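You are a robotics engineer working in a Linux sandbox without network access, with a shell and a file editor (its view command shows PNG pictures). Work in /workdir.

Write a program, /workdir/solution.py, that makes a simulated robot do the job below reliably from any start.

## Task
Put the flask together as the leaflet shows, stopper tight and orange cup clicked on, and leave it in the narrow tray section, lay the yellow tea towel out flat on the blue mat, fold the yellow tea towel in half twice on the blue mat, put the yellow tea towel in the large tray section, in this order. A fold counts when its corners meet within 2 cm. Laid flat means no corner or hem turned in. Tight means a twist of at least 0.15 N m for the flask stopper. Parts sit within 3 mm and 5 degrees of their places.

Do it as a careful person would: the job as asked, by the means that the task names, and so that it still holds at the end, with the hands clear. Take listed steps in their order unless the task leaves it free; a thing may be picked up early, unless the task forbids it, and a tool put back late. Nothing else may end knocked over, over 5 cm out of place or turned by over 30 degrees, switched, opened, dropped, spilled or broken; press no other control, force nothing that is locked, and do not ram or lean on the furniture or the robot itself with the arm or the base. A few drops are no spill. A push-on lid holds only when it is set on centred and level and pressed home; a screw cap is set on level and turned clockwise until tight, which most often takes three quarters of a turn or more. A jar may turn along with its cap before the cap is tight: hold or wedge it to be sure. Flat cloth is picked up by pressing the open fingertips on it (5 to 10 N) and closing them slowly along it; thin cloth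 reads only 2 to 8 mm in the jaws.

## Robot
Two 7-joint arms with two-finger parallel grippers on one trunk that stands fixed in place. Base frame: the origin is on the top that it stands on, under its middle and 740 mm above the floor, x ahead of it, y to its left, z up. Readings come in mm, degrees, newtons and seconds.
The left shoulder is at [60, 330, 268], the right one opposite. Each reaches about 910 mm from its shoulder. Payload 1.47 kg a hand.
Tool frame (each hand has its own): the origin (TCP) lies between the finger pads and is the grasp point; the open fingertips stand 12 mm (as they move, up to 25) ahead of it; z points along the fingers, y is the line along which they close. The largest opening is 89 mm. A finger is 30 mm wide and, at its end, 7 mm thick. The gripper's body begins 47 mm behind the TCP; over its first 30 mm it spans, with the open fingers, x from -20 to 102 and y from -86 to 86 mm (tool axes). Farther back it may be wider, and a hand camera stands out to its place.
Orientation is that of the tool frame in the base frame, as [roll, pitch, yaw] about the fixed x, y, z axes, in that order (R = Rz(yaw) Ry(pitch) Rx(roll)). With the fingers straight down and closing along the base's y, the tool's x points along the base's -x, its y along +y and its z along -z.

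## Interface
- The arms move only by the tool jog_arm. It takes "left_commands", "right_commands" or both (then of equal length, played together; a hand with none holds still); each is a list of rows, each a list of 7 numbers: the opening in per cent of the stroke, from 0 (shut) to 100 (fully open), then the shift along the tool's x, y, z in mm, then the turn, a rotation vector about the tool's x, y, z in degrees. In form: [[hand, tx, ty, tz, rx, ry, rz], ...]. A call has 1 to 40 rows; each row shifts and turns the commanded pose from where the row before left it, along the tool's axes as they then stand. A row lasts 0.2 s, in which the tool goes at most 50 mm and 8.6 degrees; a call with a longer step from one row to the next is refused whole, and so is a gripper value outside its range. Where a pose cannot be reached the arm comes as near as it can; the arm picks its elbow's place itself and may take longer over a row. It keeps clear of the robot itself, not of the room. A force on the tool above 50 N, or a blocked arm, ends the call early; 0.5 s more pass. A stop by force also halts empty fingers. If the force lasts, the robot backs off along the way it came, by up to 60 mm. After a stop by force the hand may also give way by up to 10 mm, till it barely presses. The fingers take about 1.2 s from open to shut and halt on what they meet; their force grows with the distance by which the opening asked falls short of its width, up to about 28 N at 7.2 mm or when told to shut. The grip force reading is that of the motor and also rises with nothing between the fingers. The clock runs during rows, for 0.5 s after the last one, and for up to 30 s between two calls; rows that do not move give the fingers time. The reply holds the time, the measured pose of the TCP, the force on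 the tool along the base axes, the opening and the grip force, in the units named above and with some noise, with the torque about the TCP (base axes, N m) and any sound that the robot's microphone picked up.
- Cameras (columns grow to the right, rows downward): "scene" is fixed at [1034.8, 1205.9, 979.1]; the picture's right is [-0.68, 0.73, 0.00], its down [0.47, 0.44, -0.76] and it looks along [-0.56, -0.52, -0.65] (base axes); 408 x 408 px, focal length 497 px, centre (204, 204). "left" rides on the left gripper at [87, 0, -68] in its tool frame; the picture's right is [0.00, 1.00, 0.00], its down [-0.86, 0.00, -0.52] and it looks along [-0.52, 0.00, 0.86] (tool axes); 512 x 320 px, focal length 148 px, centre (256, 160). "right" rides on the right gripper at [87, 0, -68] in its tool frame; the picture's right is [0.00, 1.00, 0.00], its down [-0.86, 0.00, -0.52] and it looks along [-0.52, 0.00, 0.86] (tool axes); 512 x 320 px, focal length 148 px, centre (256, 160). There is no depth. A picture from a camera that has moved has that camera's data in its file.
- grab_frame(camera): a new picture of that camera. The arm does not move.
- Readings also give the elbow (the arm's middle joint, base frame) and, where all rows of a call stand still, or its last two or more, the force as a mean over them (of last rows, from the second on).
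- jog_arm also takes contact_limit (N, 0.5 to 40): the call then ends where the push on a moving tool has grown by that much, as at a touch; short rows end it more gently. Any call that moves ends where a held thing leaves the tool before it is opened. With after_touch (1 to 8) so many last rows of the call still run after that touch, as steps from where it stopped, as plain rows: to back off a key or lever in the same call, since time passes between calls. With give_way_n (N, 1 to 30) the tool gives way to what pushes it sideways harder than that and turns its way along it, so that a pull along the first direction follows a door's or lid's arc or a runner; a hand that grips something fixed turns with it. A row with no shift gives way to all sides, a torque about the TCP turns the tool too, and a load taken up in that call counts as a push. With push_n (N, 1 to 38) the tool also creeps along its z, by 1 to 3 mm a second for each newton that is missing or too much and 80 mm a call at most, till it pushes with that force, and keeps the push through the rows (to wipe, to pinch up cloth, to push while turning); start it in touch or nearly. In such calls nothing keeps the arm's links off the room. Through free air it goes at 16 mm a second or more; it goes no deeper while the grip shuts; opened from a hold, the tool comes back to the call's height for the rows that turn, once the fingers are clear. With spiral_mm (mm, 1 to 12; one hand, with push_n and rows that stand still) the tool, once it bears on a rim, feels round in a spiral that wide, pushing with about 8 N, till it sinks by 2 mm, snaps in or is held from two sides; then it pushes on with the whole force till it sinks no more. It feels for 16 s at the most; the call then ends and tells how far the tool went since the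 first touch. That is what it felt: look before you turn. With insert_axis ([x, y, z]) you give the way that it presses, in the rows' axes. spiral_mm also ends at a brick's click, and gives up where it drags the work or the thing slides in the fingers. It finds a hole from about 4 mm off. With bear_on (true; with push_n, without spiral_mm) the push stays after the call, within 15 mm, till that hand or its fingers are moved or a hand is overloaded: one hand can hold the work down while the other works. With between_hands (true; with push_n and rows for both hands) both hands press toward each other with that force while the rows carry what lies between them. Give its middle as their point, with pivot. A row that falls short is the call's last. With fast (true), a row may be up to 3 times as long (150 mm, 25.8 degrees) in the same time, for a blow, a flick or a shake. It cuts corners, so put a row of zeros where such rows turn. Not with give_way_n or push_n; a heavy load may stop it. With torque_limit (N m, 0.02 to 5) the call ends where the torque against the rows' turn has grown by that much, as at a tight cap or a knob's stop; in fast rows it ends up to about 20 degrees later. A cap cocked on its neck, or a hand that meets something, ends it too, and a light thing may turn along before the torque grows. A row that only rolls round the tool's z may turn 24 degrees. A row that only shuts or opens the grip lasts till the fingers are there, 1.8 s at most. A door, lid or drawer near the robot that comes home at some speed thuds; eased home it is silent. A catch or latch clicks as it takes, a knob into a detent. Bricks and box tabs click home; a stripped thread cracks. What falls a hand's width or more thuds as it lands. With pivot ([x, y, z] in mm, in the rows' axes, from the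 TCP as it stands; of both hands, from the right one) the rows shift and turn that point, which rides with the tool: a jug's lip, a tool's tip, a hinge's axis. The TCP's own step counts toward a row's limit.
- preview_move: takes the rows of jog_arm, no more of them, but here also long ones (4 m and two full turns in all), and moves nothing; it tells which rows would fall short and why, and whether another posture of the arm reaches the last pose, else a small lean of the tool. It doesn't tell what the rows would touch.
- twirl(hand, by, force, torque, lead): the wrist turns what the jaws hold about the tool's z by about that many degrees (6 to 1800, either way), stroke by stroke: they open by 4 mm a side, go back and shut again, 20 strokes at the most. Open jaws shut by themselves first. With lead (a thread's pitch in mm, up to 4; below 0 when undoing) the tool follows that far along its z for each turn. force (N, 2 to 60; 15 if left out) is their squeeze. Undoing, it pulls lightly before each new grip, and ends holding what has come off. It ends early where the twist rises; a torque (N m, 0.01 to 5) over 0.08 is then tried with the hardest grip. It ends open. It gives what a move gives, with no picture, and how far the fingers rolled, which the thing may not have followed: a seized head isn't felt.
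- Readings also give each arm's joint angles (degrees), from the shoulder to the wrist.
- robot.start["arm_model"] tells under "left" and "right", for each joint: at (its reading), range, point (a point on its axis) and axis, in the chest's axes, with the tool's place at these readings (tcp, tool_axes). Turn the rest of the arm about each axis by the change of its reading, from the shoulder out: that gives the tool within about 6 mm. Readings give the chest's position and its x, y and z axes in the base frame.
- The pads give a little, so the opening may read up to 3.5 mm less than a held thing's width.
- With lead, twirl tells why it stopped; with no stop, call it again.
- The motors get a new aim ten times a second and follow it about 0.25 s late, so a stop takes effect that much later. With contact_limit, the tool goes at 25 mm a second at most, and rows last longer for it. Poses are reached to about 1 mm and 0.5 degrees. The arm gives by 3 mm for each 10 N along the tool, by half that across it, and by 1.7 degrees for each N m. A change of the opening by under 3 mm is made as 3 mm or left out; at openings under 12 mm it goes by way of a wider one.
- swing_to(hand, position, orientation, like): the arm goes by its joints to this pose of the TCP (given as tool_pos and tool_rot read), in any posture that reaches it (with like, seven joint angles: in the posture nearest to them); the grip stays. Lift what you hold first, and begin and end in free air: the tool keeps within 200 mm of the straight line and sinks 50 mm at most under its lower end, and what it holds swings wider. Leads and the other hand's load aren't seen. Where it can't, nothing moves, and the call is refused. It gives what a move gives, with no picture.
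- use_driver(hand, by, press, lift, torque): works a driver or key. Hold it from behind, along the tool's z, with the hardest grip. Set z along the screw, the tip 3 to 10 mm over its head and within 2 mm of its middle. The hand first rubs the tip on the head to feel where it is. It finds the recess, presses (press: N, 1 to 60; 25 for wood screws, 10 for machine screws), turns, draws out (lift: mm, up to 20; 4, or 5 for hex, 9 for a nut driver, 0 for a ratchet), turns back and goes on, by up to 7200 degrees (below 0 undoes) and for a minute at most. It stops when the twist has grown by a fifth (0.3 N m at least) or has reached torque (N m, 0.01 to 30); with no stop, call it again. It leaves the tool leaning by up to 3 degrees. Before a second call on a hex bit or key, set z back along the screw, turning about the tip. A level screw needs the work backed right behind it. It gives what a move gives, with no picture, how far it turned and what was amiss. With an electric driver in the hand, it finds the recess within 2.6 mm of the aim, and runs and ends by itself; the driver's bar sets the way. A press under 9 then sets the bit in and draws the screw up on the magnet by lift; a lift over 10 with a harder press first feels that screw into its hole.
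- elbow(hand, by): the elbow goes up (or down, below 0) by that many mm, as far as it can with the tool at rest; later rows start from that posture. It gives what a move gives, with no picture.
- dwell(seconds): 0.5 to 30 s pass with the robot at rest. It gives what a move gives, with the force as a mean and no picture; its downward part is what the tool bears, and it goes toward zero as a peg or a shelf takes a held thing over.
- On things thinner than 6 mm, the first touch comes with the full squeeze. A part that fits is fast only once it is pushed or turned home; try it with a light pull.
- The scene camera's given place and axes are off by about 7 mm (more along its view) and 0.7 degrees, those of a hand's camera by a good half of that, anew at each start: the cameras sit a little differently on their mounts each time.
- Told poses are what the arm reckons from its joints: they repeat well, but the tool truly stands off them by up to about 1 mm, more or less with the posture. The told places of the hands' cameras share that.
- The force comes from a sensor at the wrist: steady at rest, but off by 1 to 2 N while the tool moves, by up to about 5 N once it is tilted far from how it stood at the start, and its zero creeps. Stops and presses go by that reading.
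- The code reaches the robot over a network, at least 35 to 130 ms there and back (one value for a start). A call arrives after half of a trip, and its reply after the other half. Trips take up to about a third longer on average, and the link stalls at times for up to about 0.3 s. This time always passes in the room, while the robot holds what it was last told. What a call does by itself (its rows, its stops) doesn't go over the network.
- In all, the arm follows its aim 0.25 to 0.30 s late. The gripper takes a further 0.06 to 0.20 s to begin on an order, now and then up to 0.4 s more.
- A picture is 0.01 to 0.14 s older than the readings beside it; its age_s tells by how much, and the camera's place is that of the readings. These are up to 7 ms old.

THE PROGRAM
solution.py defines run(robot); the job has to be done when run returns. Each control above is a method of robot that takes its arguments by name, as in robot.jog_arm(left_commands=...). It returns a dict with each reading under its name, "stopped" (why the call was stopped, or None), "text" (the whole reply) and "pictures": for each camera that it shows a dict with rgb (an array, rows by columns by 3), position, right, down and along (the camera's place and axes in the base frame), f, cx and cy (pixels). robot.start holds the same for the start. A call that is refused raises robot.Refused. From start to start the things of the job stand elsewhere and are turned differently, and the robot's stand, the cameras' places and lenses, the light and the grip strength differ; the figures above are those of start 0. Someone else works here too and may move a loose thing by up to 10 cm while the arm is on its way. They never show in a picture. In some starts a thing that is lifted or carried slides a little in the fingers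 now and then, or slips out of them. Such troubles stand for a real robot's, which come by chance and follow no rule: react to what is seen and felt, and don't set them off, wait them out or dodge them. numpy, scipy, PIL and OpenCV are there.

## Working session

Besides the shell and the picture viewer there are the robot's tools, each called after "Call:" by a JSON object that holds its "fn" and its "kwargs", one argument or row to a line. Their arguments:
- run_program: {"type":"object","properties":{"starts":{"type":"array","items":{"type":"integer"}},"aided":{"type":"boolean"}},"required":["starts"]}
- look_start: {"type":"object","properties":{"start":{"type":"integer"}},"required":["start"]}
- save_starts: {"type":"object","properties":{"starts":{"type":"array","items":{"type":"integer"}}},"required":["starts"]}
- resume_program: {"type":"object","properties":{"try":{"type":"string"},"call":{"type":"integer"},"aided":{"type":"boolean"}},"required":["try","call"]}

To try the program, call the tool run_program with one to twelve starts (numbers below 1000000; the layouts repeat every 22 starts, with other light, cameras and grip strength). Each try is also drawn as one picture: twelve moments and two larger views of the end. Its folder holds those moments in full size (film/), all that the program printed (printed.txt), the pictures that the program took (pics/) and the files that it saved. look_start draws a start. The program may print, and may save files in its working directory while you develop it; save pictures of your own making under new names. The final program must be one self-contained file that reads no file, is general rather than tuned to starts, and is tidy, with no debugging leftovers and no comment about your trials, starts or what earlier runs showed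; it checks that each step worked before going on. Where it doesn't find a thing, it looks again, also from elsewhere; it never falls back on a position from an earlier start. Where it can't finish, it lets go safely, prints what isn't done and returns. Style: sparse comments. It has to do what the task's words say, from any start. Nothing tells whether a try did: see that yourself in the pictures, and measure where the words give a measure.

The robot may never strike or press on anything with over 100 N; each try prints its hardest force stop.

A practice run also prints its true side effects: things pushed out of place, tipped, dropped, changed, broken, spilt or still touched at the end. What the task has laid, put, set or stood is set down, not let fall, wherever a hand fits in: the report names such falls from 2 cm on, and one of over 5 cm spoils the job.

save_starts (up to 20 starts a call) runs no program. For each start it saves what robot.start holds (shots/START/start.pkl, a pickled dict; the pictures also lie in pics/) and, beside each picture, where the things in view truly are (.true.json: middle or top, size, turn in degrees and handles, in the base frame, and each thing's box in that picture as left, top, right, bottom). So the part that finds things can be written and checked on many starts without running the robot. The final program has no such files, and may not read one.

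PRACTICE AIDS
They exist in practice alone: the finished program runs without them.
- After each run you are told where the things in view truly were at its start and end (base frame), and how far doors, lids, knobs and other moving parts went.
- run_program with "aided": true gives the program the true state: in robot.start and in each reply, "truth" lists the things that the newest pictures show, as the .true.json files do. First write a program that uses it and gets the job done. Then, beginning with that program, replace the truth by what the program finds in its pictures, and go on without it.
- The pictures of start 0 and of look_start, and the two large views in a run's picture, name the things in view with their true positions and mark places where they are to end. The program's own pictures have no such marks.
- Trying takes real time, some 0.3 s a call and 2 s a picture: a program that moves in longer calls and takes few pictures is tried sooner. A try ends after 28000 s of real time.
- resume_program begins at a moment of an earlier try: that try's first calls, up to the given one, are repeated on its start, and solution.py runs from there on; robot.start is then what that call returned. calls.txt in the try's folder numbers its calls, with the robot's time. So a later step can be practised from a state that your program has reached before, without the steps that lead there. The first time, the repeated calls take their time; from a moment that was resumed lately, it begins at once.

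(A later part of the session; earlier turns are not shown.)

```bash
cd /workdir; cat src/d_things.py src/e_cloth.py src/f_bench.py
```

```text
# ---------------------------------------------------------------- flask parts and tray

class Part(NamedTuple):
    """An upright round part, in mm."""
    name: str
    tinted: Callable
    width: float
    height: float
    rims: tuple         # radii of the circles that its top shows
    depth: float        # how far down the fingertips take it
    set_on: float       # its top above the flask's foot when it is let go
    home: float         # its top above the flask's foot when it is in place


def is_grey(warm, red):
    return (np.abs(warm) < 0.35) & (np.abs(red) < 0.2)


def is_green(warm, red):
    return (red < -0.2) & (warm > red)


def is_orange(warm, red):
    return (red > 0.15) & (red > 0.45 * warm)


BODY = Part('flask body', is_green, 58, 136, (12.5, 15.5), 56, 136, 136)
STRAINER = Part('strainer', is_grey, 22, 42, (9.0, 11.3), 18, 156, 146)
STOPPER = Part('stopper', is_grey, 39, 31, (18.5,), 22, 156, 149)
WHITE_CUP = Part('white cup', is_grey, 47, 40, (22.0,), 26, 157, 157)
ORANGE_CUP = Part('orange cup', is_orange, 58, 52, (27.5,), 32, 169, 164)
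FLASK = ORANGE_CUP._replace(name='flask', height=164, depth=56)
PARTS = BODY, ORANGE_CUP, WHITE_CUP, STOPPER, STRAINER


def roundness(view, grid, z, radius, width):
    """How well the edges seen at height z run along a circle about each cell (-1 to 1), and where it is seen."""
    colours, seen = view.sample(grid.points(z))
    logs = cv2.GaussianBlur(np.log(colours), (0, 0), 0.7 * width / grid.cell)
    dx, dy = np.gradient(logs, grid.cell, axis=(0, 1))
    weight = seen / ((dx * dx + dy * dy).sum(2) + (0.06 / width) ** 2)
    steps = np.arange(-int((radius + 3 * width) / grid.cell), int((radius + 3 * width) / grid.cell) + 1) * grid.cell
    x, y = np.meshgrid(steps, steps, indexing='ij')
    ring = np.exp(-0.5 * ((np.hypot(x, y) - radius) / width) ** 2)
    ring /= ring.sum()
    angle = 2 * np.arctan2(y, x)
    score = (cv2.filter2D((dx * dx - dy * dy).sum(2) * weight, -1, ring * np.cos(angle))
             + cv2.filter2D(2 * (dx * dy).sum(2) * weight, -1, ring * np.sin(angle)))
    return score, cv2.filter2D(seen.astype(float), -1, ring)


def peak(grid, score):
    i, j = np.unravel_index(np.argmax(score), score.shape)
    near = score[max(i - 1, 0):i + 2, max(j - 1, 0):j + 2]
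    shift = np.zeros(2)
    if near.shape == (3, 3):
        for axis, (a, b, c) in enumerate((near[:, 1], near[1, :])):
            shift[axis] = 0.5 * (a - c) / min(a - 2 * b + c, -1e-9)
    return grid.place((i, j) + shift), float(score[i, j])


def part_map(views, part, grid):
    rim = np.mean(part.rims)
    scores, seen = zip(*[roundness(view, grid, part.height, rim, 1.6) for view in views])
    score = sum(scores) / np.maximum(sum(seen), 1.5)
    tint = vote(views, part.tinted, 0.3 * part.height if part is BODY else part.height, grid)
    tint = ndimage.uniform_filter(tint, int(1.3 * rim / grid.cell))
    return score * np.clip(tint / 0.5, 0.2, 1)


def find_parts(views, parts, taken=()):
    """Where each part most likely stands; `taken` lists (place, radius) where none can be."""
    places, taken = {}, list(taken)
    for part in parts:
        score = part_map(views, part, TABLE)
        for xy, radius in taken:
            score[TABLE.within(xy, radius + part.width / 2 - 4)] = 0
        xy, best = peak(TABLE, score)
        log('part', part.name, xy.round(1), round(best, 2))
        if best > 0.3:
            places[part] = xy
            taken.append((xy, part.width / 2))
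    return places


def find_top(view, part, near, z):
    """The middle of a part's top circle close to a guess, or None."""
    grid = Grid(near - 60, near + 60, 0.6)
    score = np.mean([roundness(view, grid, z, rim, 0.8)[0] for rim in part.rims], axis=0)
    xy, best = peak(grid, np.where(grid.within(near, 12), score, 0))
    log('top', part.name, xy.round(1), round(best, 2))
    return xy if best > 0.3 and dist(xy, near) < 11 else None


TRAY_SIZE, TRAY_HEIGHT, TRAY_FLOOR = np.array([345.0, 220.0]), 28, 6
NARROW_AT, DIVIDER_AT, LARGE_AT = -127, -85, 42


def is_brown(warm, red):
    return (warm > 0.2) & (red > 0.1) & (red > 0.42 * warm)


def large_section(tray):
    return Box(tray.world((LARGE_AT, 0)), (248, 208), tray.yaw)


def find_tray(views, earlier=None):
    """The tray, turned so that its first axis runs from the narrow section to the large one."""
    brown = np.minimum(vote(views, is_brown, 0), vote(views, is_brown, TRAY_HEIGHT))
    mask = ndimage.binary_fill_holes(morph(morph(brown > 0.7, cv2.MORPH_OPEN, 1), cv2.MORPH_CLOSE, 6))
    outline = TABLE.outline(morph(mask, cv2.MORPH_OPEN, 25))
    if len(outline) < 300:
        raise Trouble('the tray is not in sight')
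    rough = Box.around(outline)
    tray = Box(rough.centre, TRAY_SIZE, rough.yaw + (0 if rough.size[0] > rough.size[1] else 90))
    if earlier:     # the flask may hide the narrow end
        tray = Box(tray.centre, TRAY_SIZE, earlier.yaw + wrap(tray.yaw - earlier.yaw, 180))
        along = tray.local(outline)[:, 0]
        tray.centre += tray.axes[0] * (along.max() - TRAY_SIZE[0] / 2)
        outline = outline[along > along.max() - 220]

    def misfit(pose):
        return Box(pose[:2], TRAY_SIZE - 3, pose[2]).outside(outline)

    fit = optimize.least_squares(misfit, np.r_[tray.centre, tray.yaw], loss='cauchy')
    log('tray', fit.x.round(1), np.percentile(np.abs(fit.fun), 80).round(1))
    if np.percentile(np.abs(fit.fun), 80) > 9:
        raise Trouble('the tray is partly hidden')
    trays = [Box(fit.x[:2], TRAY_SIZE, fit.x[2] + flip) for flip in (0, 180)]
    return trays[0] if earlier else max(trays, key=lambda tray: divider_contrast(views, tray))


def divider_contrast(views, tray):
    local = Grid((DIVIDER_AT - 20, -80), (DIVIDER_AT + 20, 80), 2.0)
    points = np.dstack([tray.world(local.xy), local.points(TRAY_HEIGHT)[..., 2]])
    spreads = [np.ptp(np.log(colours).mean((1, 2))) for colours, seen in (view.sample(points) for view in views)
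               if seen.all()]
    return float(np.mean(spreads)) if spreads else 0.0


# ---------------------------------------------------------------- the towel in pictures

TOWEL = np.array([292.0, 434.0])
CORNERS = list(product((-1, 1), repeat=2))


def is_cream(warm, red):
    return (warm > 0.1) & (red < 0.42 * warm + 0.03) & (red > -0.05)


def towel_mask(view, mat, z=3):
    colours, seen = view.sample(TABLE.points(z))
    warm, red = chroma(colours)
    seen &= (TABLE.xy[..., 0] < mat.corner((1, 0))[0] + 55) & (TABLE.xy[..., 1] < 925)
    yellow = morph(is_yellow(warm, red) & seen, cv2.MORPH_OPEN, 1)
    pale = is_cream(warm, red) | ((mat.outside(TABLE.xy) < -6) & (warm > -0.07) & (red > -0.13))
    near = morph(yellow, cv2.MORPH_DILATE, 12)
    mask = morph(morph(yellow, cv2.MORPH_CLOSE, 4) | (pale & near & seen), cv2.MORPH_OPEN, 1)
    return largest_patch(mask, yellow)


def largest_patch(mask, weight):
    labels, count = ndimage.label(mask)
    sizes = ndimage.sum(weight, labels, range(1, count + 2))
    return ndimage.binary_fill_holes(labels == 1 + np.argmax(sizes))


class Shape:
    """The towel's silhouette."""

    def __init__(self, grid, mask):
        self.mask, self.cells, self.outline = mask, grid.xy[mask], grid.outline(mask)
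        self.area = len(self.cells) * grid.cell ** 2
        if self.area < 4000:
            raise Trouble('the towel is not in sight')
        self.centre, self.box = self.cells.mean(0), Box.around(self.outline)

    def farthest(self, xy):
        return self.outline[np.argmax(np.linalg.norm(self.outline - xy, axis=1))]

    def extreme(self, toward):
        return self.outline[np.argmax(self.outline @ np.asarray(toward, float))]

    def corner(self, signs):
        """The cloth's corner that belongs to a corner of its box."""
        return self.extreme(np.asarray(signs) @ self.box.axes)


class Heap(Shape):
    """The towel in any state, roughly, from one view."""

    def __init__(self, view, mat, z=3):
        super().__init__(TABLE, towel_mask(view, mat, z))
        self.view, self.z = view, z

    def looks_like(self, size):
        return (np.abs(self.box.size - size - 6).max() < 22 and self.area > 0.93 * size.prod()
                and abs(self.box.yaw) < 10)

    def inward(self, xy, radius=55):
        """The direction from a point of the outline into the cloth."""
        return unit(self.cells[np.linalg.norm(self.cells - xy, axis=1) < radius].mean(0) - xy)

    def corners(self, radius=60, sharpest=0.42):
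        """Points of the outline with little cloth about them."""
        kernel = disc(round(radius / TABLE.cell)).astype(np.float32)
        cover = cv2.filter2D(self.mask.astype(np.float32), -1, kernel / kernel.sum(), borderType=cv2.BORDER_CONSTANT)
        cover = cover[tuple(np.round((self.outline - TABLE.low) / TABLE.cell).astype(int).T)]
        found = []
        for i in np.argsort(cover):
            if cover[i] < sharpest and all(dist(self.outline[i], xy) > 1.5 * radius for xy in found):
                found.append(self.outline[i])
        return found

    def runs_along(self, xy, angle, radius=45):
        """How well the checks on top at a place run along and across a heading, from -1 to 1."""
        grid = Grid(xy - radius, xy + radius, 2.0)
        warm = cv2.GaussianBlur(chroma(self.view.sample(grid.points(self.z))[0])[0], (0, 0), 1)
        dx, dy = np.gradient(warm)
        weight = (dx * dx + dy * dy) * grid.within(xy, radius)
        return float(np.average(np.cos(4 * (np.arctan2(dy, dx) - np.radians(angle))), weights=weight + 1e-12))


class Sheet(Shape):
    """The flat or folded towel, to the millimetre, each part from the view most nearly above it."""

    def __init__(self, views, rough, z):
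        grid = Grid(rough.centre - rough.size / 2 - 45, rough.centre + rough.size / 2 + 45, 1.0)
        colours, seen = zip(*[view.sample(grid.points(z)) for view in views])
        away = [np.linalg.norm(grid.xy - view.told_origin[:2], axis=-1) + 1e3 * ~s for view, s in zip(views, seen)]
        lit = [self.bright(c) for c in colours]
        nearest = np.argmin(away, axis=0)
        mask = morph(np.choose(nearest, lit) & (rough.outside(grid.xy) < 12), cv2.MORPH_OPEN, 2)
        super().__init__(grid, largest_patch(mask, mask))
        self.spans = [self.spans_along(axis) for axis in np.argsort(self.box.size)]
        inside = morph(self.mask, cv2.MORPH_ERODE, 6)
        self.flaps = float(np.choose(nearest, [self.slant(c, inside & s) for c, s in zip(colours, seen)]).max())

    @staticmethod
    def bright(colours):
        """Yellow and cream are equally bright in red, and far brighter than the mat or the tray."""
        light, (warm, red) = colours[..., 0], chroma(cv2.blur(colours, (3, 3)))
        nearby = ndimage.maximum_filter(ndimage.uniform_filter(light, 7), 31)
        usual = np.average(light, weights=is_yellow(warm, red) + 1e-9)
        brown = (red > 0.5 * warm) & (red > 0.15) & (light < 0.9 * usual)
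        return (light > 0.64 * nearby) & (light > 0.5 * usual) & ((warm > 0.1) | (light > 0.85 * nearby)) & ~brown

    def spans_along(self, axis):
        """The least and the greatest extent of the cloth along an axis of its box."""
        along, stations = self.box.local(self.cells).T[[axis, 1 - axis]]
        reach = self.box.size[1 - axis] / 2 - 16
        extents = [np.ptp(along[np.abs(stations - s) < 2]) + 1 for s in np.linspace(-reach, reach, 60)]
        return min(extents), max(extents)

    def slant(self, colours, inside):
        """How strongly edges run askew to the checks, as they do round a flap."""
        gradient = np.stack(np.gradient(cv2.GaussianBlur(np.log(colours), (0, 0), 1.2), axis=(0, 1)), -1)
        gradient = gradient @ self.box.axes.T
        askew = ndimage.gaussian_filter(gradient.prod(-1).sum(-1) * inside, 6)
        return np.abs(askew) / np.average(np.square(gradient).sum((-2, -1)), weights=inside + 1e-9)

    def square_corner(self, signs):
        """Where the two hems that run toward a corner of the box would meet."""
        local = self.box.local(self.outline) * signs
        short = self.box.size / 2 - local
        meet = self.box.size / 2
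        for axis in (0, 1):
            on_hem = (short[:, axis] < 40) & (short[:, 1 - axis] > 45) & (short[:, 1 - axis] < 100)
            if on_hem.any():
                meet[axis] = np.median(local[on_hem, axis])
        return self.box.world(meet * signs)

    def gap(self, signs):
        """How much cloth is missing at a corner."""
        return float((self.square_corner(signs) - self.corner(signs)) @ unit(np.asarray(signs) @ self.box.axes))

    def fits(self, widths, lengths):
        """Whether the cloth keeps within a range of widths and a range of lengths."""
        return all(low <= least and most <= high for (least, most), (low, high) in zip(self.spans, (widths, lengths)))

    def is_flat(self, slack):
        """A turned hem shortens the towel across it, a turned corner along its diagonal."""
        diagonal = min(dist(self.corner((-1, side)), self.corner((1, -side))) for side in (-1, 1))
        return (self.fits(*np.add.outer(TOWEL, (-slack, 16))) and diagonal > np.hypot(*TOWEL) - slack - 3
                and max(self.gap(c) for c in CORNERS) < slack + 3 and self.flaps < 0.8)

    def is_strip(self):
        """Halves that miss each other make the strip wider by half of what they miss."""
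        return self.fits((130, 158), (410, 450)) and max(self.gap((1, side)) for side in (-1, 1)) < 12 and self.flaps < 1.6

    def is_packet(self, corner):
        signs = np.sign(self.box.local(corner))
        return self.fits((130, 158), (202, 229)) and self.gap(signs) < 10 and self.flaps < 0.8


# ---------------------------------------------------------------- the work place

PARK = at((330, -120), 300), down(50)
LEFT_VIEWS = [((330, 600, 260), 90), ((350, 620, 260), 0), ((330, 600, 240), -90), ((345, 380, 360), 0)]
RIGHT_VIEWS = [((350, 130, 240), 90), ((350, 130, 300), 0), ((380, 100, 200), -70)]


class Bench:
    """The arms with their cameras, and where the mat and the tray are."""

    def __init__(self, robot):
        self.arms = Arms(robot)
        self.lens = {LEFT: Lens(), RIGHT: Lens(), "scene": Lens()}
        self.mat = self.tray = None

    def look(self, hand):
        return View(self.arms.picture(hand), self.lens[hand])

    def tour(self, hand, poses, shift=(0, 0, 0)):
        views = []
        for pos, yaw in poses:
            self.arms.rise(hand, 240 if self.arms.pos(hand)[0] > 200 else 330)
            self.arms.swing(hand, np.add(pos, shift), down(yaw))
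            views.append(self.look(hand))
        return views

    def park(self):
        self.arms.rise(RIGHT, 170)
        self.arms.swing(RIGHT, *PARK)

    def survey(self):
        """Look the table over with both hands and true up their cameras; gives the left hand's views."""
        views = self.tour(LEFT, LEFT_VIEWS[:2])
        others = self.tour(RIGHT, RIGHT_VIEWS)
        self.park()
        views += self.tour(LEFT, LEFT_VIEWS[2:])
        close = self.tour(LEFT, [((400, 400, 180), 130)])
        balance(views)
        balance(others)
        for shift in (30, -40, 40), (-30, 40, 80), None:
            try:
                self.mat = calibrate(views + close, rough_mat(views), learn_mat=True)
                self.tray = find_tray(views)
                break
            except Trouble:
                if shift is None:
                    raise
                views = self.tour(LEFT, LEFT_VIEWS, shift)
        calibrate(others, self.mat, learn_mat=False)
        return views

    def check_tray(self):
        """Look whether the tray has been moved; a new place counts once two looks agree on it."""
        places = [self.tray]
        for attempt in range(4):
            try:
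                tray = find_tray(self.tour(LEFT, LEFT_VIEWS[:2], shift=(0, 60 - 30 * attempt, 15 * attempt)), self.tray)
            except Trouble:
                continue
            for place in places:
                if dist(tray.centre, place.centre) < 12 and abs(wrap(tray.yaw - place.yaw)) < 6:
                    self.tray = place
                    return
            places.append(tray)
```

```bash
cd /workdir; cat src/h_towel.py
```

```text
# ---------------------------------------------------------------- the towel

SIDE = {LEFT: 1, RIGHT: -1}
TWISTS = range(-90, 91, 15)
STRIP = TOWEL / (2, 1)
ROUNDS = 5
PATIENCE = 2400     # seconds after which nothing new is begun


class Grasp(NamedTuple):
    pose: tuple
    opening: float
    shut: tuple = None      # the pose that the hand goes to while it shuts


class TowelWork:
    """Spreads, folds and stows the towel."""

    def __init__(self, bench):
        self.bench, self.arms, self.mat = bench, bench.arms, bench.mat
        self.middle = self.mat.centre[1] + 8
        self.far = self.mat.corner((1, 0))[0]
        self.slack = 7.0        # how much too small a flat towel may measure
        self.tried = None       # the hem that was last lifted without opening the towel

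    def see(self, pos, z=3, hand=LEFT):
        """The towel's silhouette from a place, or failing that from others."""
        for shift in (0, 0, 0), (0, 200, 60), (0, -200, 120):
            try:
                self.arms.travel(hand, np.add(pos, shift, dtype=float), down(0), over=130)
                shape = Heap(self.bench.look(hand), self.mat, z)
                tw()
                log('box', shape.box.centre.round(), shape.box.size.round(), round(shape.box.yaw), round(shape.area / TOWEL.prod(), 3))
                return shape
            except Trouble:
                continue
        raise Trouble('the towel is not in sight')

    def overview(self):
        return self.see((345, self.middle, 330))

    def measure(self, box, corners, z):
        """The flat or folded towel, seen from above corners of its box."""
        views = []
        for signs in corners:
            x, y = box.corner(signs) - (80, 20 * signs[1])
            self.arms.travel(LEFT, np.array([max(x, 150), y, 210]), down(0), over=130)
            views.append(self.bench.look(LEFT))
        sheet = Sheet(views, box, z)
        tw(); describe(sheet)
        return sheet

    def holds(self, *hands):
        return all(0.5 < self.arms.width(h) < 28 for h in hands)

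    def pinch(self, grasps, force=7, rows=3):
        """Press the open fingertips on the cloth and shut them along it."""
        arms = self.arms
        for hand, grasp in grasps.items():
            arms.grip[hand] = arms.percent(grasp.opening)
        arms.move({h: [(g.pose[0] + UP * 20, g.pose[1])] for h, g in grasps.items()}, hold=3)
        arms.move({h: [(g.pose[0] - UP * (fingers(0) - fingers(g.opening)), None)] for h, g in grasps.items()},
                  step=5, contact_limit=4)
        arms.jog({h: arms.still(h, 5) for h in grasps}, push_n=force)
        shutting = {}
        for hand, grasp in grasps.items():
            (p0, r0), (p1, r1) = grasp.pose, grasp.shut or grasp.pose
            row = np.r_[r0.T @ (p1 - p0) * (1, 1, 0), rotvec(r0.T @ r1)] / rows
            shutting[hand] = [[g, *row] for g in np.linspace(arms.grip[hand], 7, rows + 1)[1:]] + [[0] * 7]
            arms.grip[hand] = 0.0
        arms.jog(shutting, push_n=force)
        arms.shift(grasps, UP * 25, step=15, hold=2)
        log('pinch', [(h, arms.tips(h).round(), arms.width(h), near_corner(arms.tips(h)[:2])) for h in grasps])
        for hand in grasps:
            if not 1.4 < arms.width(hand) < 28:     # a mere fringe would not last
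                arms.set_grip({hand: 44})

    def take(self, spots):
        """Pinch up the top layer; spots gives each hand a (point, way to go deeper in, yaw)."""
        for extra in (0, 8, 16):
            try:
                grasps = {h: Grasp(self.arms.reach(h, at(xy + extra * inward, 6), yaw, TWISTS), 44 + extra)
                          for h, (xy, inward, yaw) in spots.items() if not (extra and self.holds(h))}
            except Trouble:
                break
            for hand, grasp in grasps.items():
                self.arms.travel(hand, grasp.pose[0] + UP * 70, grasp.pose[1], over=130)
            self.pinch(grasps)
            if self.holds(*spots):
                return True
        self.put_down()
        return False

    def take_corners(self, shape, corners):
        """Take two corners, with the fingers closing across the line between them."""
        line = heading(corners[LEFT] - corners[RIGHT])
        inward = {h: shape.inward(xy) for h, xy in corners.items()}
        return self.take({h: (xy + 28 * inward[h], inward[h], line) for h, xy in corners.items()})

    def take_tip(self, hand, shape, tip, depth=28):
        """Take one corner, so that it will point away from the other hand."""
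        inward = shape.inward(tip)
        spot = tip + depth * inward
        if spot[0] > self.far + 25:
            on_table = shape.cells[shape.cells[:, 0] < self.far]
            spot = min(on_table, key=lambda xy: dist(xy, spot), default=shape.centre)
        return self.take({hand: (spot, inward, heading(-SIDE[hand] * inward))})

    def release(self, hands, away=(0, 0), opening=40):
        self.arms.set_grip(dict.fromkeys(hands, opening))
        self.arms.shift(hands, at(away, 12), UP * 85, step=30)
        if RIGHT in hands:
            self.bench.park()

    def put_down(self):
        """Lower the shut hands and let go."""
        arms = self.arms
        shut = [h for h in BOTH if arms.grip[h] == 0]
        if shut:
            arms.move({h: [(at(np.minimum(arms.pos(h)[:2], (self.far, np.inf)), 60), None)] for h in shut}, 10,
                      contact_limit=6)
            self.release(shut)

    def lead(self, marks, span, middle=None, step=30, **options):
        """Lead both hands, a span apart across the table, through marks of (x, height)."""
        middle = self.middle if middle is None else middle
        self.arms.move({h: [self.arms.reach(h, (x, middle + side * span / 2, z), 90) for x, z in marks]
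                        for h, side in SIDE.items()}, step, **options)
        for hand in BOTH:
            self.arms.tidy(hand)

    def span(self):
        return dist(self.arms.tips(LEFT)[:2], self.arms.tips(RIGHT)[:2])

    def stretch(self, x, most, middle=None):
        """Lift both held corners and draw them apart until the cloth is taut; gives the span."""
        arms = self.arms
        span = min(self.span(), most) - 15
        arms.shift(BOTH, UP * 70)
        self.lead([(x, 300)], span, middle, hold=1)
        arms.move({h: [(arms.aim[h][0] + (0, side * (most - span) / 2, 0), None)] for h, side in SIDE.items()},
                  step=3.5, contact_limit=2)
        log('span', span, self.span(), arms.state['stopped'] is not None, arms.width(LEFT), arms.width(RIGHT))
        return self.span() - 4

    def shake(self, hands, stroke=70):
        """Swing the hanging towel so that clinging flaps fall open."""
        arms = self.arms
        rows = {h: [[0, 0, s * stroke * np.sign(arms.rot(h)[0, 1]), 0, 0, 0, 0]
                    for s in (0.5, 0, -1, 0, 1, 0, -1, 0, 1, 0, -0.5, 0, 0, 0, 0)] for h in hands}
        arms.jog(rows, {h: arms.aim[h] for h in hands}, fast=True)
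        log('note shake', [arms.width(h) for h in hands])

    def lay(self, way, shake=False):
        """Hang the towel from its held hem and lay it down, going away from the robot (1) or toward it (-1)."""
        arms = self.arms
        span = self.stretch(self.far - 67 - 90 * (way > 0), 415)
        if shake:
            self.shake(BOTH)
        if way > 0:
            marks = [(-320, 300), (-316, 245), (-200, 170), (-70, 70), (-20, 25), (2, 14)]
        else:
            marks = [(73, 300), (73, 200), (-17, 130), (-167, 50), (-247, 30), (-300, 30)]
        self.lead([(self.far + marks[0][0], marks[0][1])], span, hold=3)
        self.lead([(self.far + x, z) for x, z in marks[1:]], span, step=25)
        if way < 0:
            arms.set_grip(dict.fromkeys(BOTH, 40))
            for x, y in (-278, -6), (-345, 22):
                poses = {h: arms.reach(h, (self.far + x, self.middle + side * (span / 2 + y), 8), 90)
                         for h, side in SIDE.items()}
                arms.move({h: [(p + UP * 15 * abs(r[2, 0]), r)] for h, (p, r) in poses.items()}, 10)
        self.release(BOTH, (10 * way, 0))

    def string_out(self):
        """Hang the towel from the left hand and draw it out across the mat."""
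        arms = self.arms
        start, end = np.array([self.far, self.middle - 280]), np.array([self.far - 260, self.middle + 280])
        yaw = heading(end - start)
        arms.shift([LEFT], UP * 80)
        arms.swing(LEFT, *arms.reach(LEFT, (self.far - 140, np.clip(arms.pos(LEFT)[1], 250, 420), 555), yaw))
        self.shake([LEFT])
        if not self.holds(LEFT):
            return False
        arms.move({LEFT: [arms.reach(LEFT, at(start, 545), yaw)]}, 25, hold=5)
        marks = [(0.08, 490), (0.3, 375), (0.65, 130), (0.8, 60), (1, 24)]
        arms.move({LEFT: [arms.reach(LEFT, at(start + (end - start) * s, z), yaw) for s, z in marks]}, 35)
        return self.holds(LEFT)

    def take_diagonal(self, shape):
        """The end that trails behind a dragged cloth is a corner, and opposite a dragged corner."""
        spot = shape.farthest(shape.centre)
        for attempt in range(6):
            if not (self.take_tip(LEFT, shape, spot) and self.string_out()):
                self.put_down()
                shape = self.overview()
                spot = shape.farthest(spot)
                continue
            head = self.arms.tips(LEFT)[:2]
            shape = self.see((360, self.middle - 150, 300), hand=RIGHT)
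            tail = shape.farthest(head)
            log('length', dist(head, tail), near_corner(head), near_corner(tail))
            if dist(head, tail) > 455 and tail[0] < self.far + 25 and tail[1] < 285:
                return self.take_tip(RIGHT, shape, tail) and self.holds(LEFT)
            self.bench.park()
            self.release([LEFT])
            flaps = [c for c in shape.corners() if min(dist(c, head), dist(c, tail)) > 150]
            spot = flaps[0] if flaps and attempt % 3 == 2 else tail
        return False

    def take_long_hem(self):
        """Lay down the held diagonal, so that the other corners trail, and take both ends of a long hem."""
        span = self.stretch(self.far, 505, self.middle + 20)
        marks = [(13, 250), (-47, 210), (-187, 65), (-242, 16)]
        self.lead([(self.far + x, z) for x, z in marks], span, self.middle + 20)
        self.release(BOTH)
        shape = self.overview()
        left, right = shape.extreme((-0.5, 1)), shape.extreme((-0.5, -1))
        flaps = [c for c in shape.corners() if self.far - 140 < c[0] < self.far + 35]
        hems = [(LEFT, left, c) for c in flaps] + [(RIGHT, c, right) for c in flaps]
        hems = [(end, a, b) for end, a, b in hems if 360 < dist(a, b) < 465 and b[1] < 290]
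        # the two halves overlap, and only the upper one's hem comes free when it is lifted
        on_top = [shape.runs_along((left + right) / 2 + (70, 0), heading(a - b)) - 0.35 * (end == self.tried)
                  for end, a, b in hems]
        log('flaps', [(c, round(dist(c, left)), round(dist(c, right)), near_corner(c)) for c in flaps], on_top)
        if max(on_top, default=-1) < -0.1:
            self.tried = None
            return False
        self.tried, *ends = hems[np.argmax(on_top)]
        return self.take_corners(shape, dict(zip(BOTH, ends)))

    def unfold(self, shape):
        """Lift the towel by its top layer alone, from the mat or out of the tray, and string it out."""
        tray, toward = self.bench.tray, (1, 1)
        if tray.outside(shape.outline).min() < 15:
            shape, toward = self.see(at(tray.world((LARGE_AT, -80)), 300), 15), (1, -1)
        free = (tray.outside(TABLE.xy) > 35) | (large_section(tray).outside(TABLE.xy) < -35)
        free &= ~TABLE.within(tray.world((NARROW_AT, 0)), 140) & (TABLE.xy[..., 0] < self.far)
        depth = np.minimum(ndimage.distance_transform_edt(shape.mask) * TABLE.cell, 48)
        spot = peak(TABLE, (depth + 0.02 * TABLE.xy @ toward + 50) * (free & shape.mask))[0]
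        log('note unfold', spot)
        if self.take({LEFT: (spot, np.zeros(2), 0)}):
            self.arms.rise(LEFT, 220)
            self.string_out()
            self.release([LEFT])

    def iron(self, start, end, z):
        """Pass the shut fingertips just over the cloth, which runs out its waves and curls."""
        arms = self.arms
        yaw = wrap(heading(end - start), 180) + 90
        poses = [arms.reach(LEFT, at(xy, z), yaw - 180 * (yaw > 90 + arms.outward(LEFT, end))) for xy in (start, end)]
        (first, rot), (last, end_rot) = [(pos + UP * 15 * abs(rot[2, 0]), rot) for pos, rot in poses]
        arms.travel(LEFT, first + UP * 45, rot, over=105)
        arms.set_grip({LEFT: 0})
        arms.move({LEFT: [(first, rot), (last, end_rot), (last + UP * 50, end_rot)]}, 14)
        arms.set_grip({LEFT: 44})

    def tug(self, box):
        """Drag the towel by fingertips pressed on its far hem, which rolls out a near hem that is tucked under."""
        arms, rows = self.arms, {}
        for hand, side in SIDE.items():
            corner = box.corner((1, side))
            pos, rot = arms.reach(hand, at(corner - (48, 45 * side), 6), 90)
            arms.travel(hand, pos + UP * 40, rot, over=130)
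            step = rot.T @ (np.clip(self.far - 4 - corner[0], 10, 48), 4 * side, 0) / 10
            rows[hand] = [[arms.grip[hand], *step, 0, 0, 0]] * 10 + arms.still(hand, 2)
        arms.move({h: [(arms.aim[h][0] - UP * 48, None)] for h in BOTH}, step=5, contact_limit=4)
        arms.jog({h: arms.still(h, 4) for h in BOTH}, push_n=6)
        arms.jog(rows, push_n=6)
        arms.shift(BOTH, UP * 90, step=30)
        self.bench.park()

    def smooth(self, box):
        """Draw out tucked hems and iron out curled corners; gives the towel if it then lies flat on the mat."""
        log('note tug')
        self.tug(box)
        for ironed in False, True:
            sheet = self.measure(self.overview().box, [(1, 1), (-1, 1), (-1, -1), (1, -1)], 3)
            if sheet.is_flat(self.slack) and self.mat.outside(sheet.outline).max() < 8:
                return sheet
            curled = [c for c in CORNERS if sheet.gap(c) > 5]
            if ironed or not curled:
                break
            for c in curled:
                log('note iron', c)
                self.iron(sheet.square_corner(c) - 48 * np.array(c), sheet.square_corner(c) + 13 * np.array(c), 7.5)
        self.slack = min(self.slack + 1, 12)
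        return None

    def spread(self):
        """Lay the towel out flat; the hem that trails comes out smooth, so the two long hems take turns."""
        way, in_a_row = 1, 0
        for count in range(40):
            if self.arms.state['t'] > PATIENCE:
                break
            self.put_down()
            shape = self.overview()
            if way < 0 and shape.looks_like(TOWEL):
                flat = self.smooth(shape.box)
                if flat:
                    log('FLAT')
                    return flat
                shape = self.overview()
            nearly = shape.area > 0.7 * TOWEL.prod() and abs(shape.box.yaw) < 25
            folded = count == 0 and shape.area > 0.88 * shape.box.size.prod() and not nearly
            if folded or self.bench.tray.outside(shape.outline).min() < 15:
                self.unfold(shape)
                continue
            if nearly and shape.box.size[1] > (370 if in_a_row < 2 else 430) and in_a_row < 6:
                way, in_a_row, self.tried = -way, in_a_row + 1, None
                held = self.take_corners(shape, {h: shape.corner((way, side)) for h, side in SIDE.items()})
            else:
                way, in_a_row = 1, 0
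                held = self.take_diagonal(shape) and self.take_long_hem()
            if held:
                log('LAY', way)
                self.lay(way, shake=in_a_row == 0)
        raise Trouble('the towel could not be laid out flat')

    def fold_lengthwise(self, flat):
        """Lift the towel by its middle line, let the halves hang together, and draw it back over the table's edge."""
        log('STAGE fold1')
        hems = {h: (flat.square_corner((1, side)), flat.square_corner((-1, side))) for h, side in SIDE.items()}
        ends = {h: far + unit(near - far) * STRIP[0] for h, (far, near) in hems.items()}
        along, centre = unit(ends[LEFT] - ends[RIGHT]), (ends[LEFT] + ends[RIGHT]) / 2
        if not self.take({h: (ends[h] - 18 * side * along, -side * along, heading(along)) for h, side in SIDE.items()}):
            return None
        span = self.span()
        self.lead([(centre[0], 160)], span, centre[1], step=25, hold=2)
        if not self.holds(*BOTH):
            return None
        self.lead([(self.far + 73, 160)], span + 4, step=25, hold=10)
        self.lead([(self.far + x, z) for x, z in [(73, 90), (-17, 55), (-119, 20), (-162, 8)]], span + 4, step=20)
        self.release(BOTH, (-15, 0), opening=30)
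        shape = self.overview()
        if not shape.looks_like(STRIP):
            return None
        strip = self.measure(shape.box, [(1, 1), (1, -1)], 5)
        return strip if strip.is_strip() else None

    def take_edge(self, edge, outward, bite, lean):
        """One finger stands on the cloth while the other sweeps all its layers up against it."""
        beyond = min(14, -self.mat.outside(edge) - 11)      # a pressed finger would jam on the mat's rim
        if beyond < 4:
            return False
        openings, yaw = (bite + beyond, 6), wrap(heading(outward) + 90, 180)
        start, shut = [tips_at(at(edge + outward * (opening / 2 - bite), 8), down(yaw, -lean, heading(outward)))
                       for opening in openings]
        self.arms.travel(LEFT, start[0] + UP * 50, start[1], over=110)
        self.pinch({LEFT: Grasp(start, openings[0], shut)}, 8, rows=6)
        return self.holds(LEFT)

    def draw(self, origin, way, marks, step=25, yaw=None):
        """Lead the left hand, closing along a line, through marks of (distance along it, height)."""
        rot = down(wrap(heading(way) + 90, 180) if yaw is None else yaw)
        self.arms.move({LEFT: [tips_at(at(origin + way * along, z), rot) for along, z in marks]}, step, hold=1)
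        return self.holds(LEFT)

    def press_out(self, end, along, yaw, floor):
        """One finger pins the layers down while the other sweeps their waves out to a point."""
        arms, openings = self.arms, np.linspace(0, 76, 7)
        pos, rot = tips_at(at(end - 74 * along, floor + 6), down(yaw, 1.5, heading(along)))
        arms.travel(LEFT, pos + UP * 50, rot, over=110)
        arms.set_grip({LEFT: 0})
        arms.go(LEFT, pos + UP * 15)
        arms.feel(LEFT, pos[2] - 8, 4)
        arms.push(LEFT, 7)
        log('note pinned', arms.tips(LEFT).round(1), arms.force(LEFT))
        rows = [[arms.percent(b), *(rot.T @ at(along * (b - a) / 2, fingers(b) - fingers(a))), 0, 0, 0]
                for a, b in zip(openings, openings[1:])]
        arms.grip[LEFT] = rows[-1][0]
        arms.jog({LEFT: rows + arms.still(LEFT, 2)}, push_n=7)
        arms.shift([LEFT], UP * 50, step=20)

    def examine(self, corner, along, across, floor):
        """Look down on the folded towel's open corner."""
        self.arms.travel(LEFT, at(corner - 70 * along - 107 * across, 170), down(heading(across)), over=170)
        view = self.bench.look(LEFT)
        packet = Sheet([view], Heap(view, self.mat, floor + 7).box, floor + 7)
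        tw(); describe(packet)
        return packet

    def settle(self, corner, along, across, floor):
        """Smooth the folded towel's open end; gives the towel once its corners lie together."""
        packet = self.examine(corner, along, across, floor)
        for strokes in [(0, 20)], [(30, 112), (0, 112)], [(0, 20)]:
            if np.abs(np.sort(packet.box.size) - TOWEL / 2).max() > 32:
                break
            for back, inset in strokes:
                self.press_out(corner - back * along - inset * across, along, heading(across), floor)
            packet = self.examine(corner, along, across, floor)
            if packet.is_packet(corner):
                return packet
        return None

    def fold_across(self, strip):
        """Lay the strip's right end on its left end, open corner on open corner."""
        log('STAGE fold2')
        log('VARIANT fold', 0)
        (across, along), bite, inset = strip.box.axes, 46, 38
        goal, near, far = (strip.square_corner(signs) for signs in [(1, 1), (-1, -1), (1, -1)])
        if not self.take_edge(far + unit(near - far) * inset, -along, bite, 5):
            return None
        line = goal - across * inset
        if not self.draw(line, along, [(-340, 90), (-230, 170), (-130, 110), (-24 - bite, 55)]):
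            return None
        self.draw(line, along, [(9 - bite, 16)], 20)
        self.arms.set_grip({LEFT: 36})
        self.draw(line, along, [(24 - bite, 20), (22, 20), (32, 50), (10, 100)], 12)
        return self.settle(goal, along, across, 1)

    def stow(self, packet):
        """Hang the folded towel from its open end, which keeps the corners together, and lay it in the tray."""
        log('STAGE stow')
        self.bench.check_tray()
        tray, (across, along), bite, inset = self.bench.tray, packet.box.axes, 68, 58
        packet = self.examine(packet.box.corner((1, 1)), along, across, 1)
        log('VARIANT stow', 0)
        across, along = packet.box.axes
        edge = packet.box.corner((1, 1)) - inset * across
        if not (self.take_edge(edge, along, bite, 6) and self.draw(edge, -along, [(110, 100), (150, 170), (150, 235)])):
            return False
        corner, along, across = tray.world((142, -76)), tray.axes[0], -tray.axes[1]
        line, yaw = (corner - inset * across, along), heading(across)
        hanging, end = 212 - bite, 12 - bite
        self.draw(*line, [(-192, 235)], 30, yaw)
        self.draw(*line, [(-200, TRAY_FLOOR + hanging + 30)], 15, yaw)
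        marks = [(-204, hanging + 6), (-172, hanging - 18), (end - 58, 66), (end - 23, 38), (end, 34)]
        self.draw(*line, [(u, TRAY_FLOOR + z) for u, z in marks], 16, yaw)
        self.arms.set_grip({LEFT: 70})
        self.arms.shift([LEFT], UP * 50)
        packet = self.settle(corner, along, across, TRAY_FLOOR)
        return packet is not None and large_section(tray).outside(packet.outline).max() < 4

    def run(self):
        for _ in range(ROUNDS):
            try:
                log('STAGE spread')
                strip = self.fold_lengthwise(self.spread())
                packet = strip and self.fold_across(strip)
                if packet and self.stow(packet):
                    return
            except self.arms.robot.Refused as why:
                log('note refused', why)
            finally:
                self.put_down()
        raise Trouble('the towel is not folded and in the tray')
```

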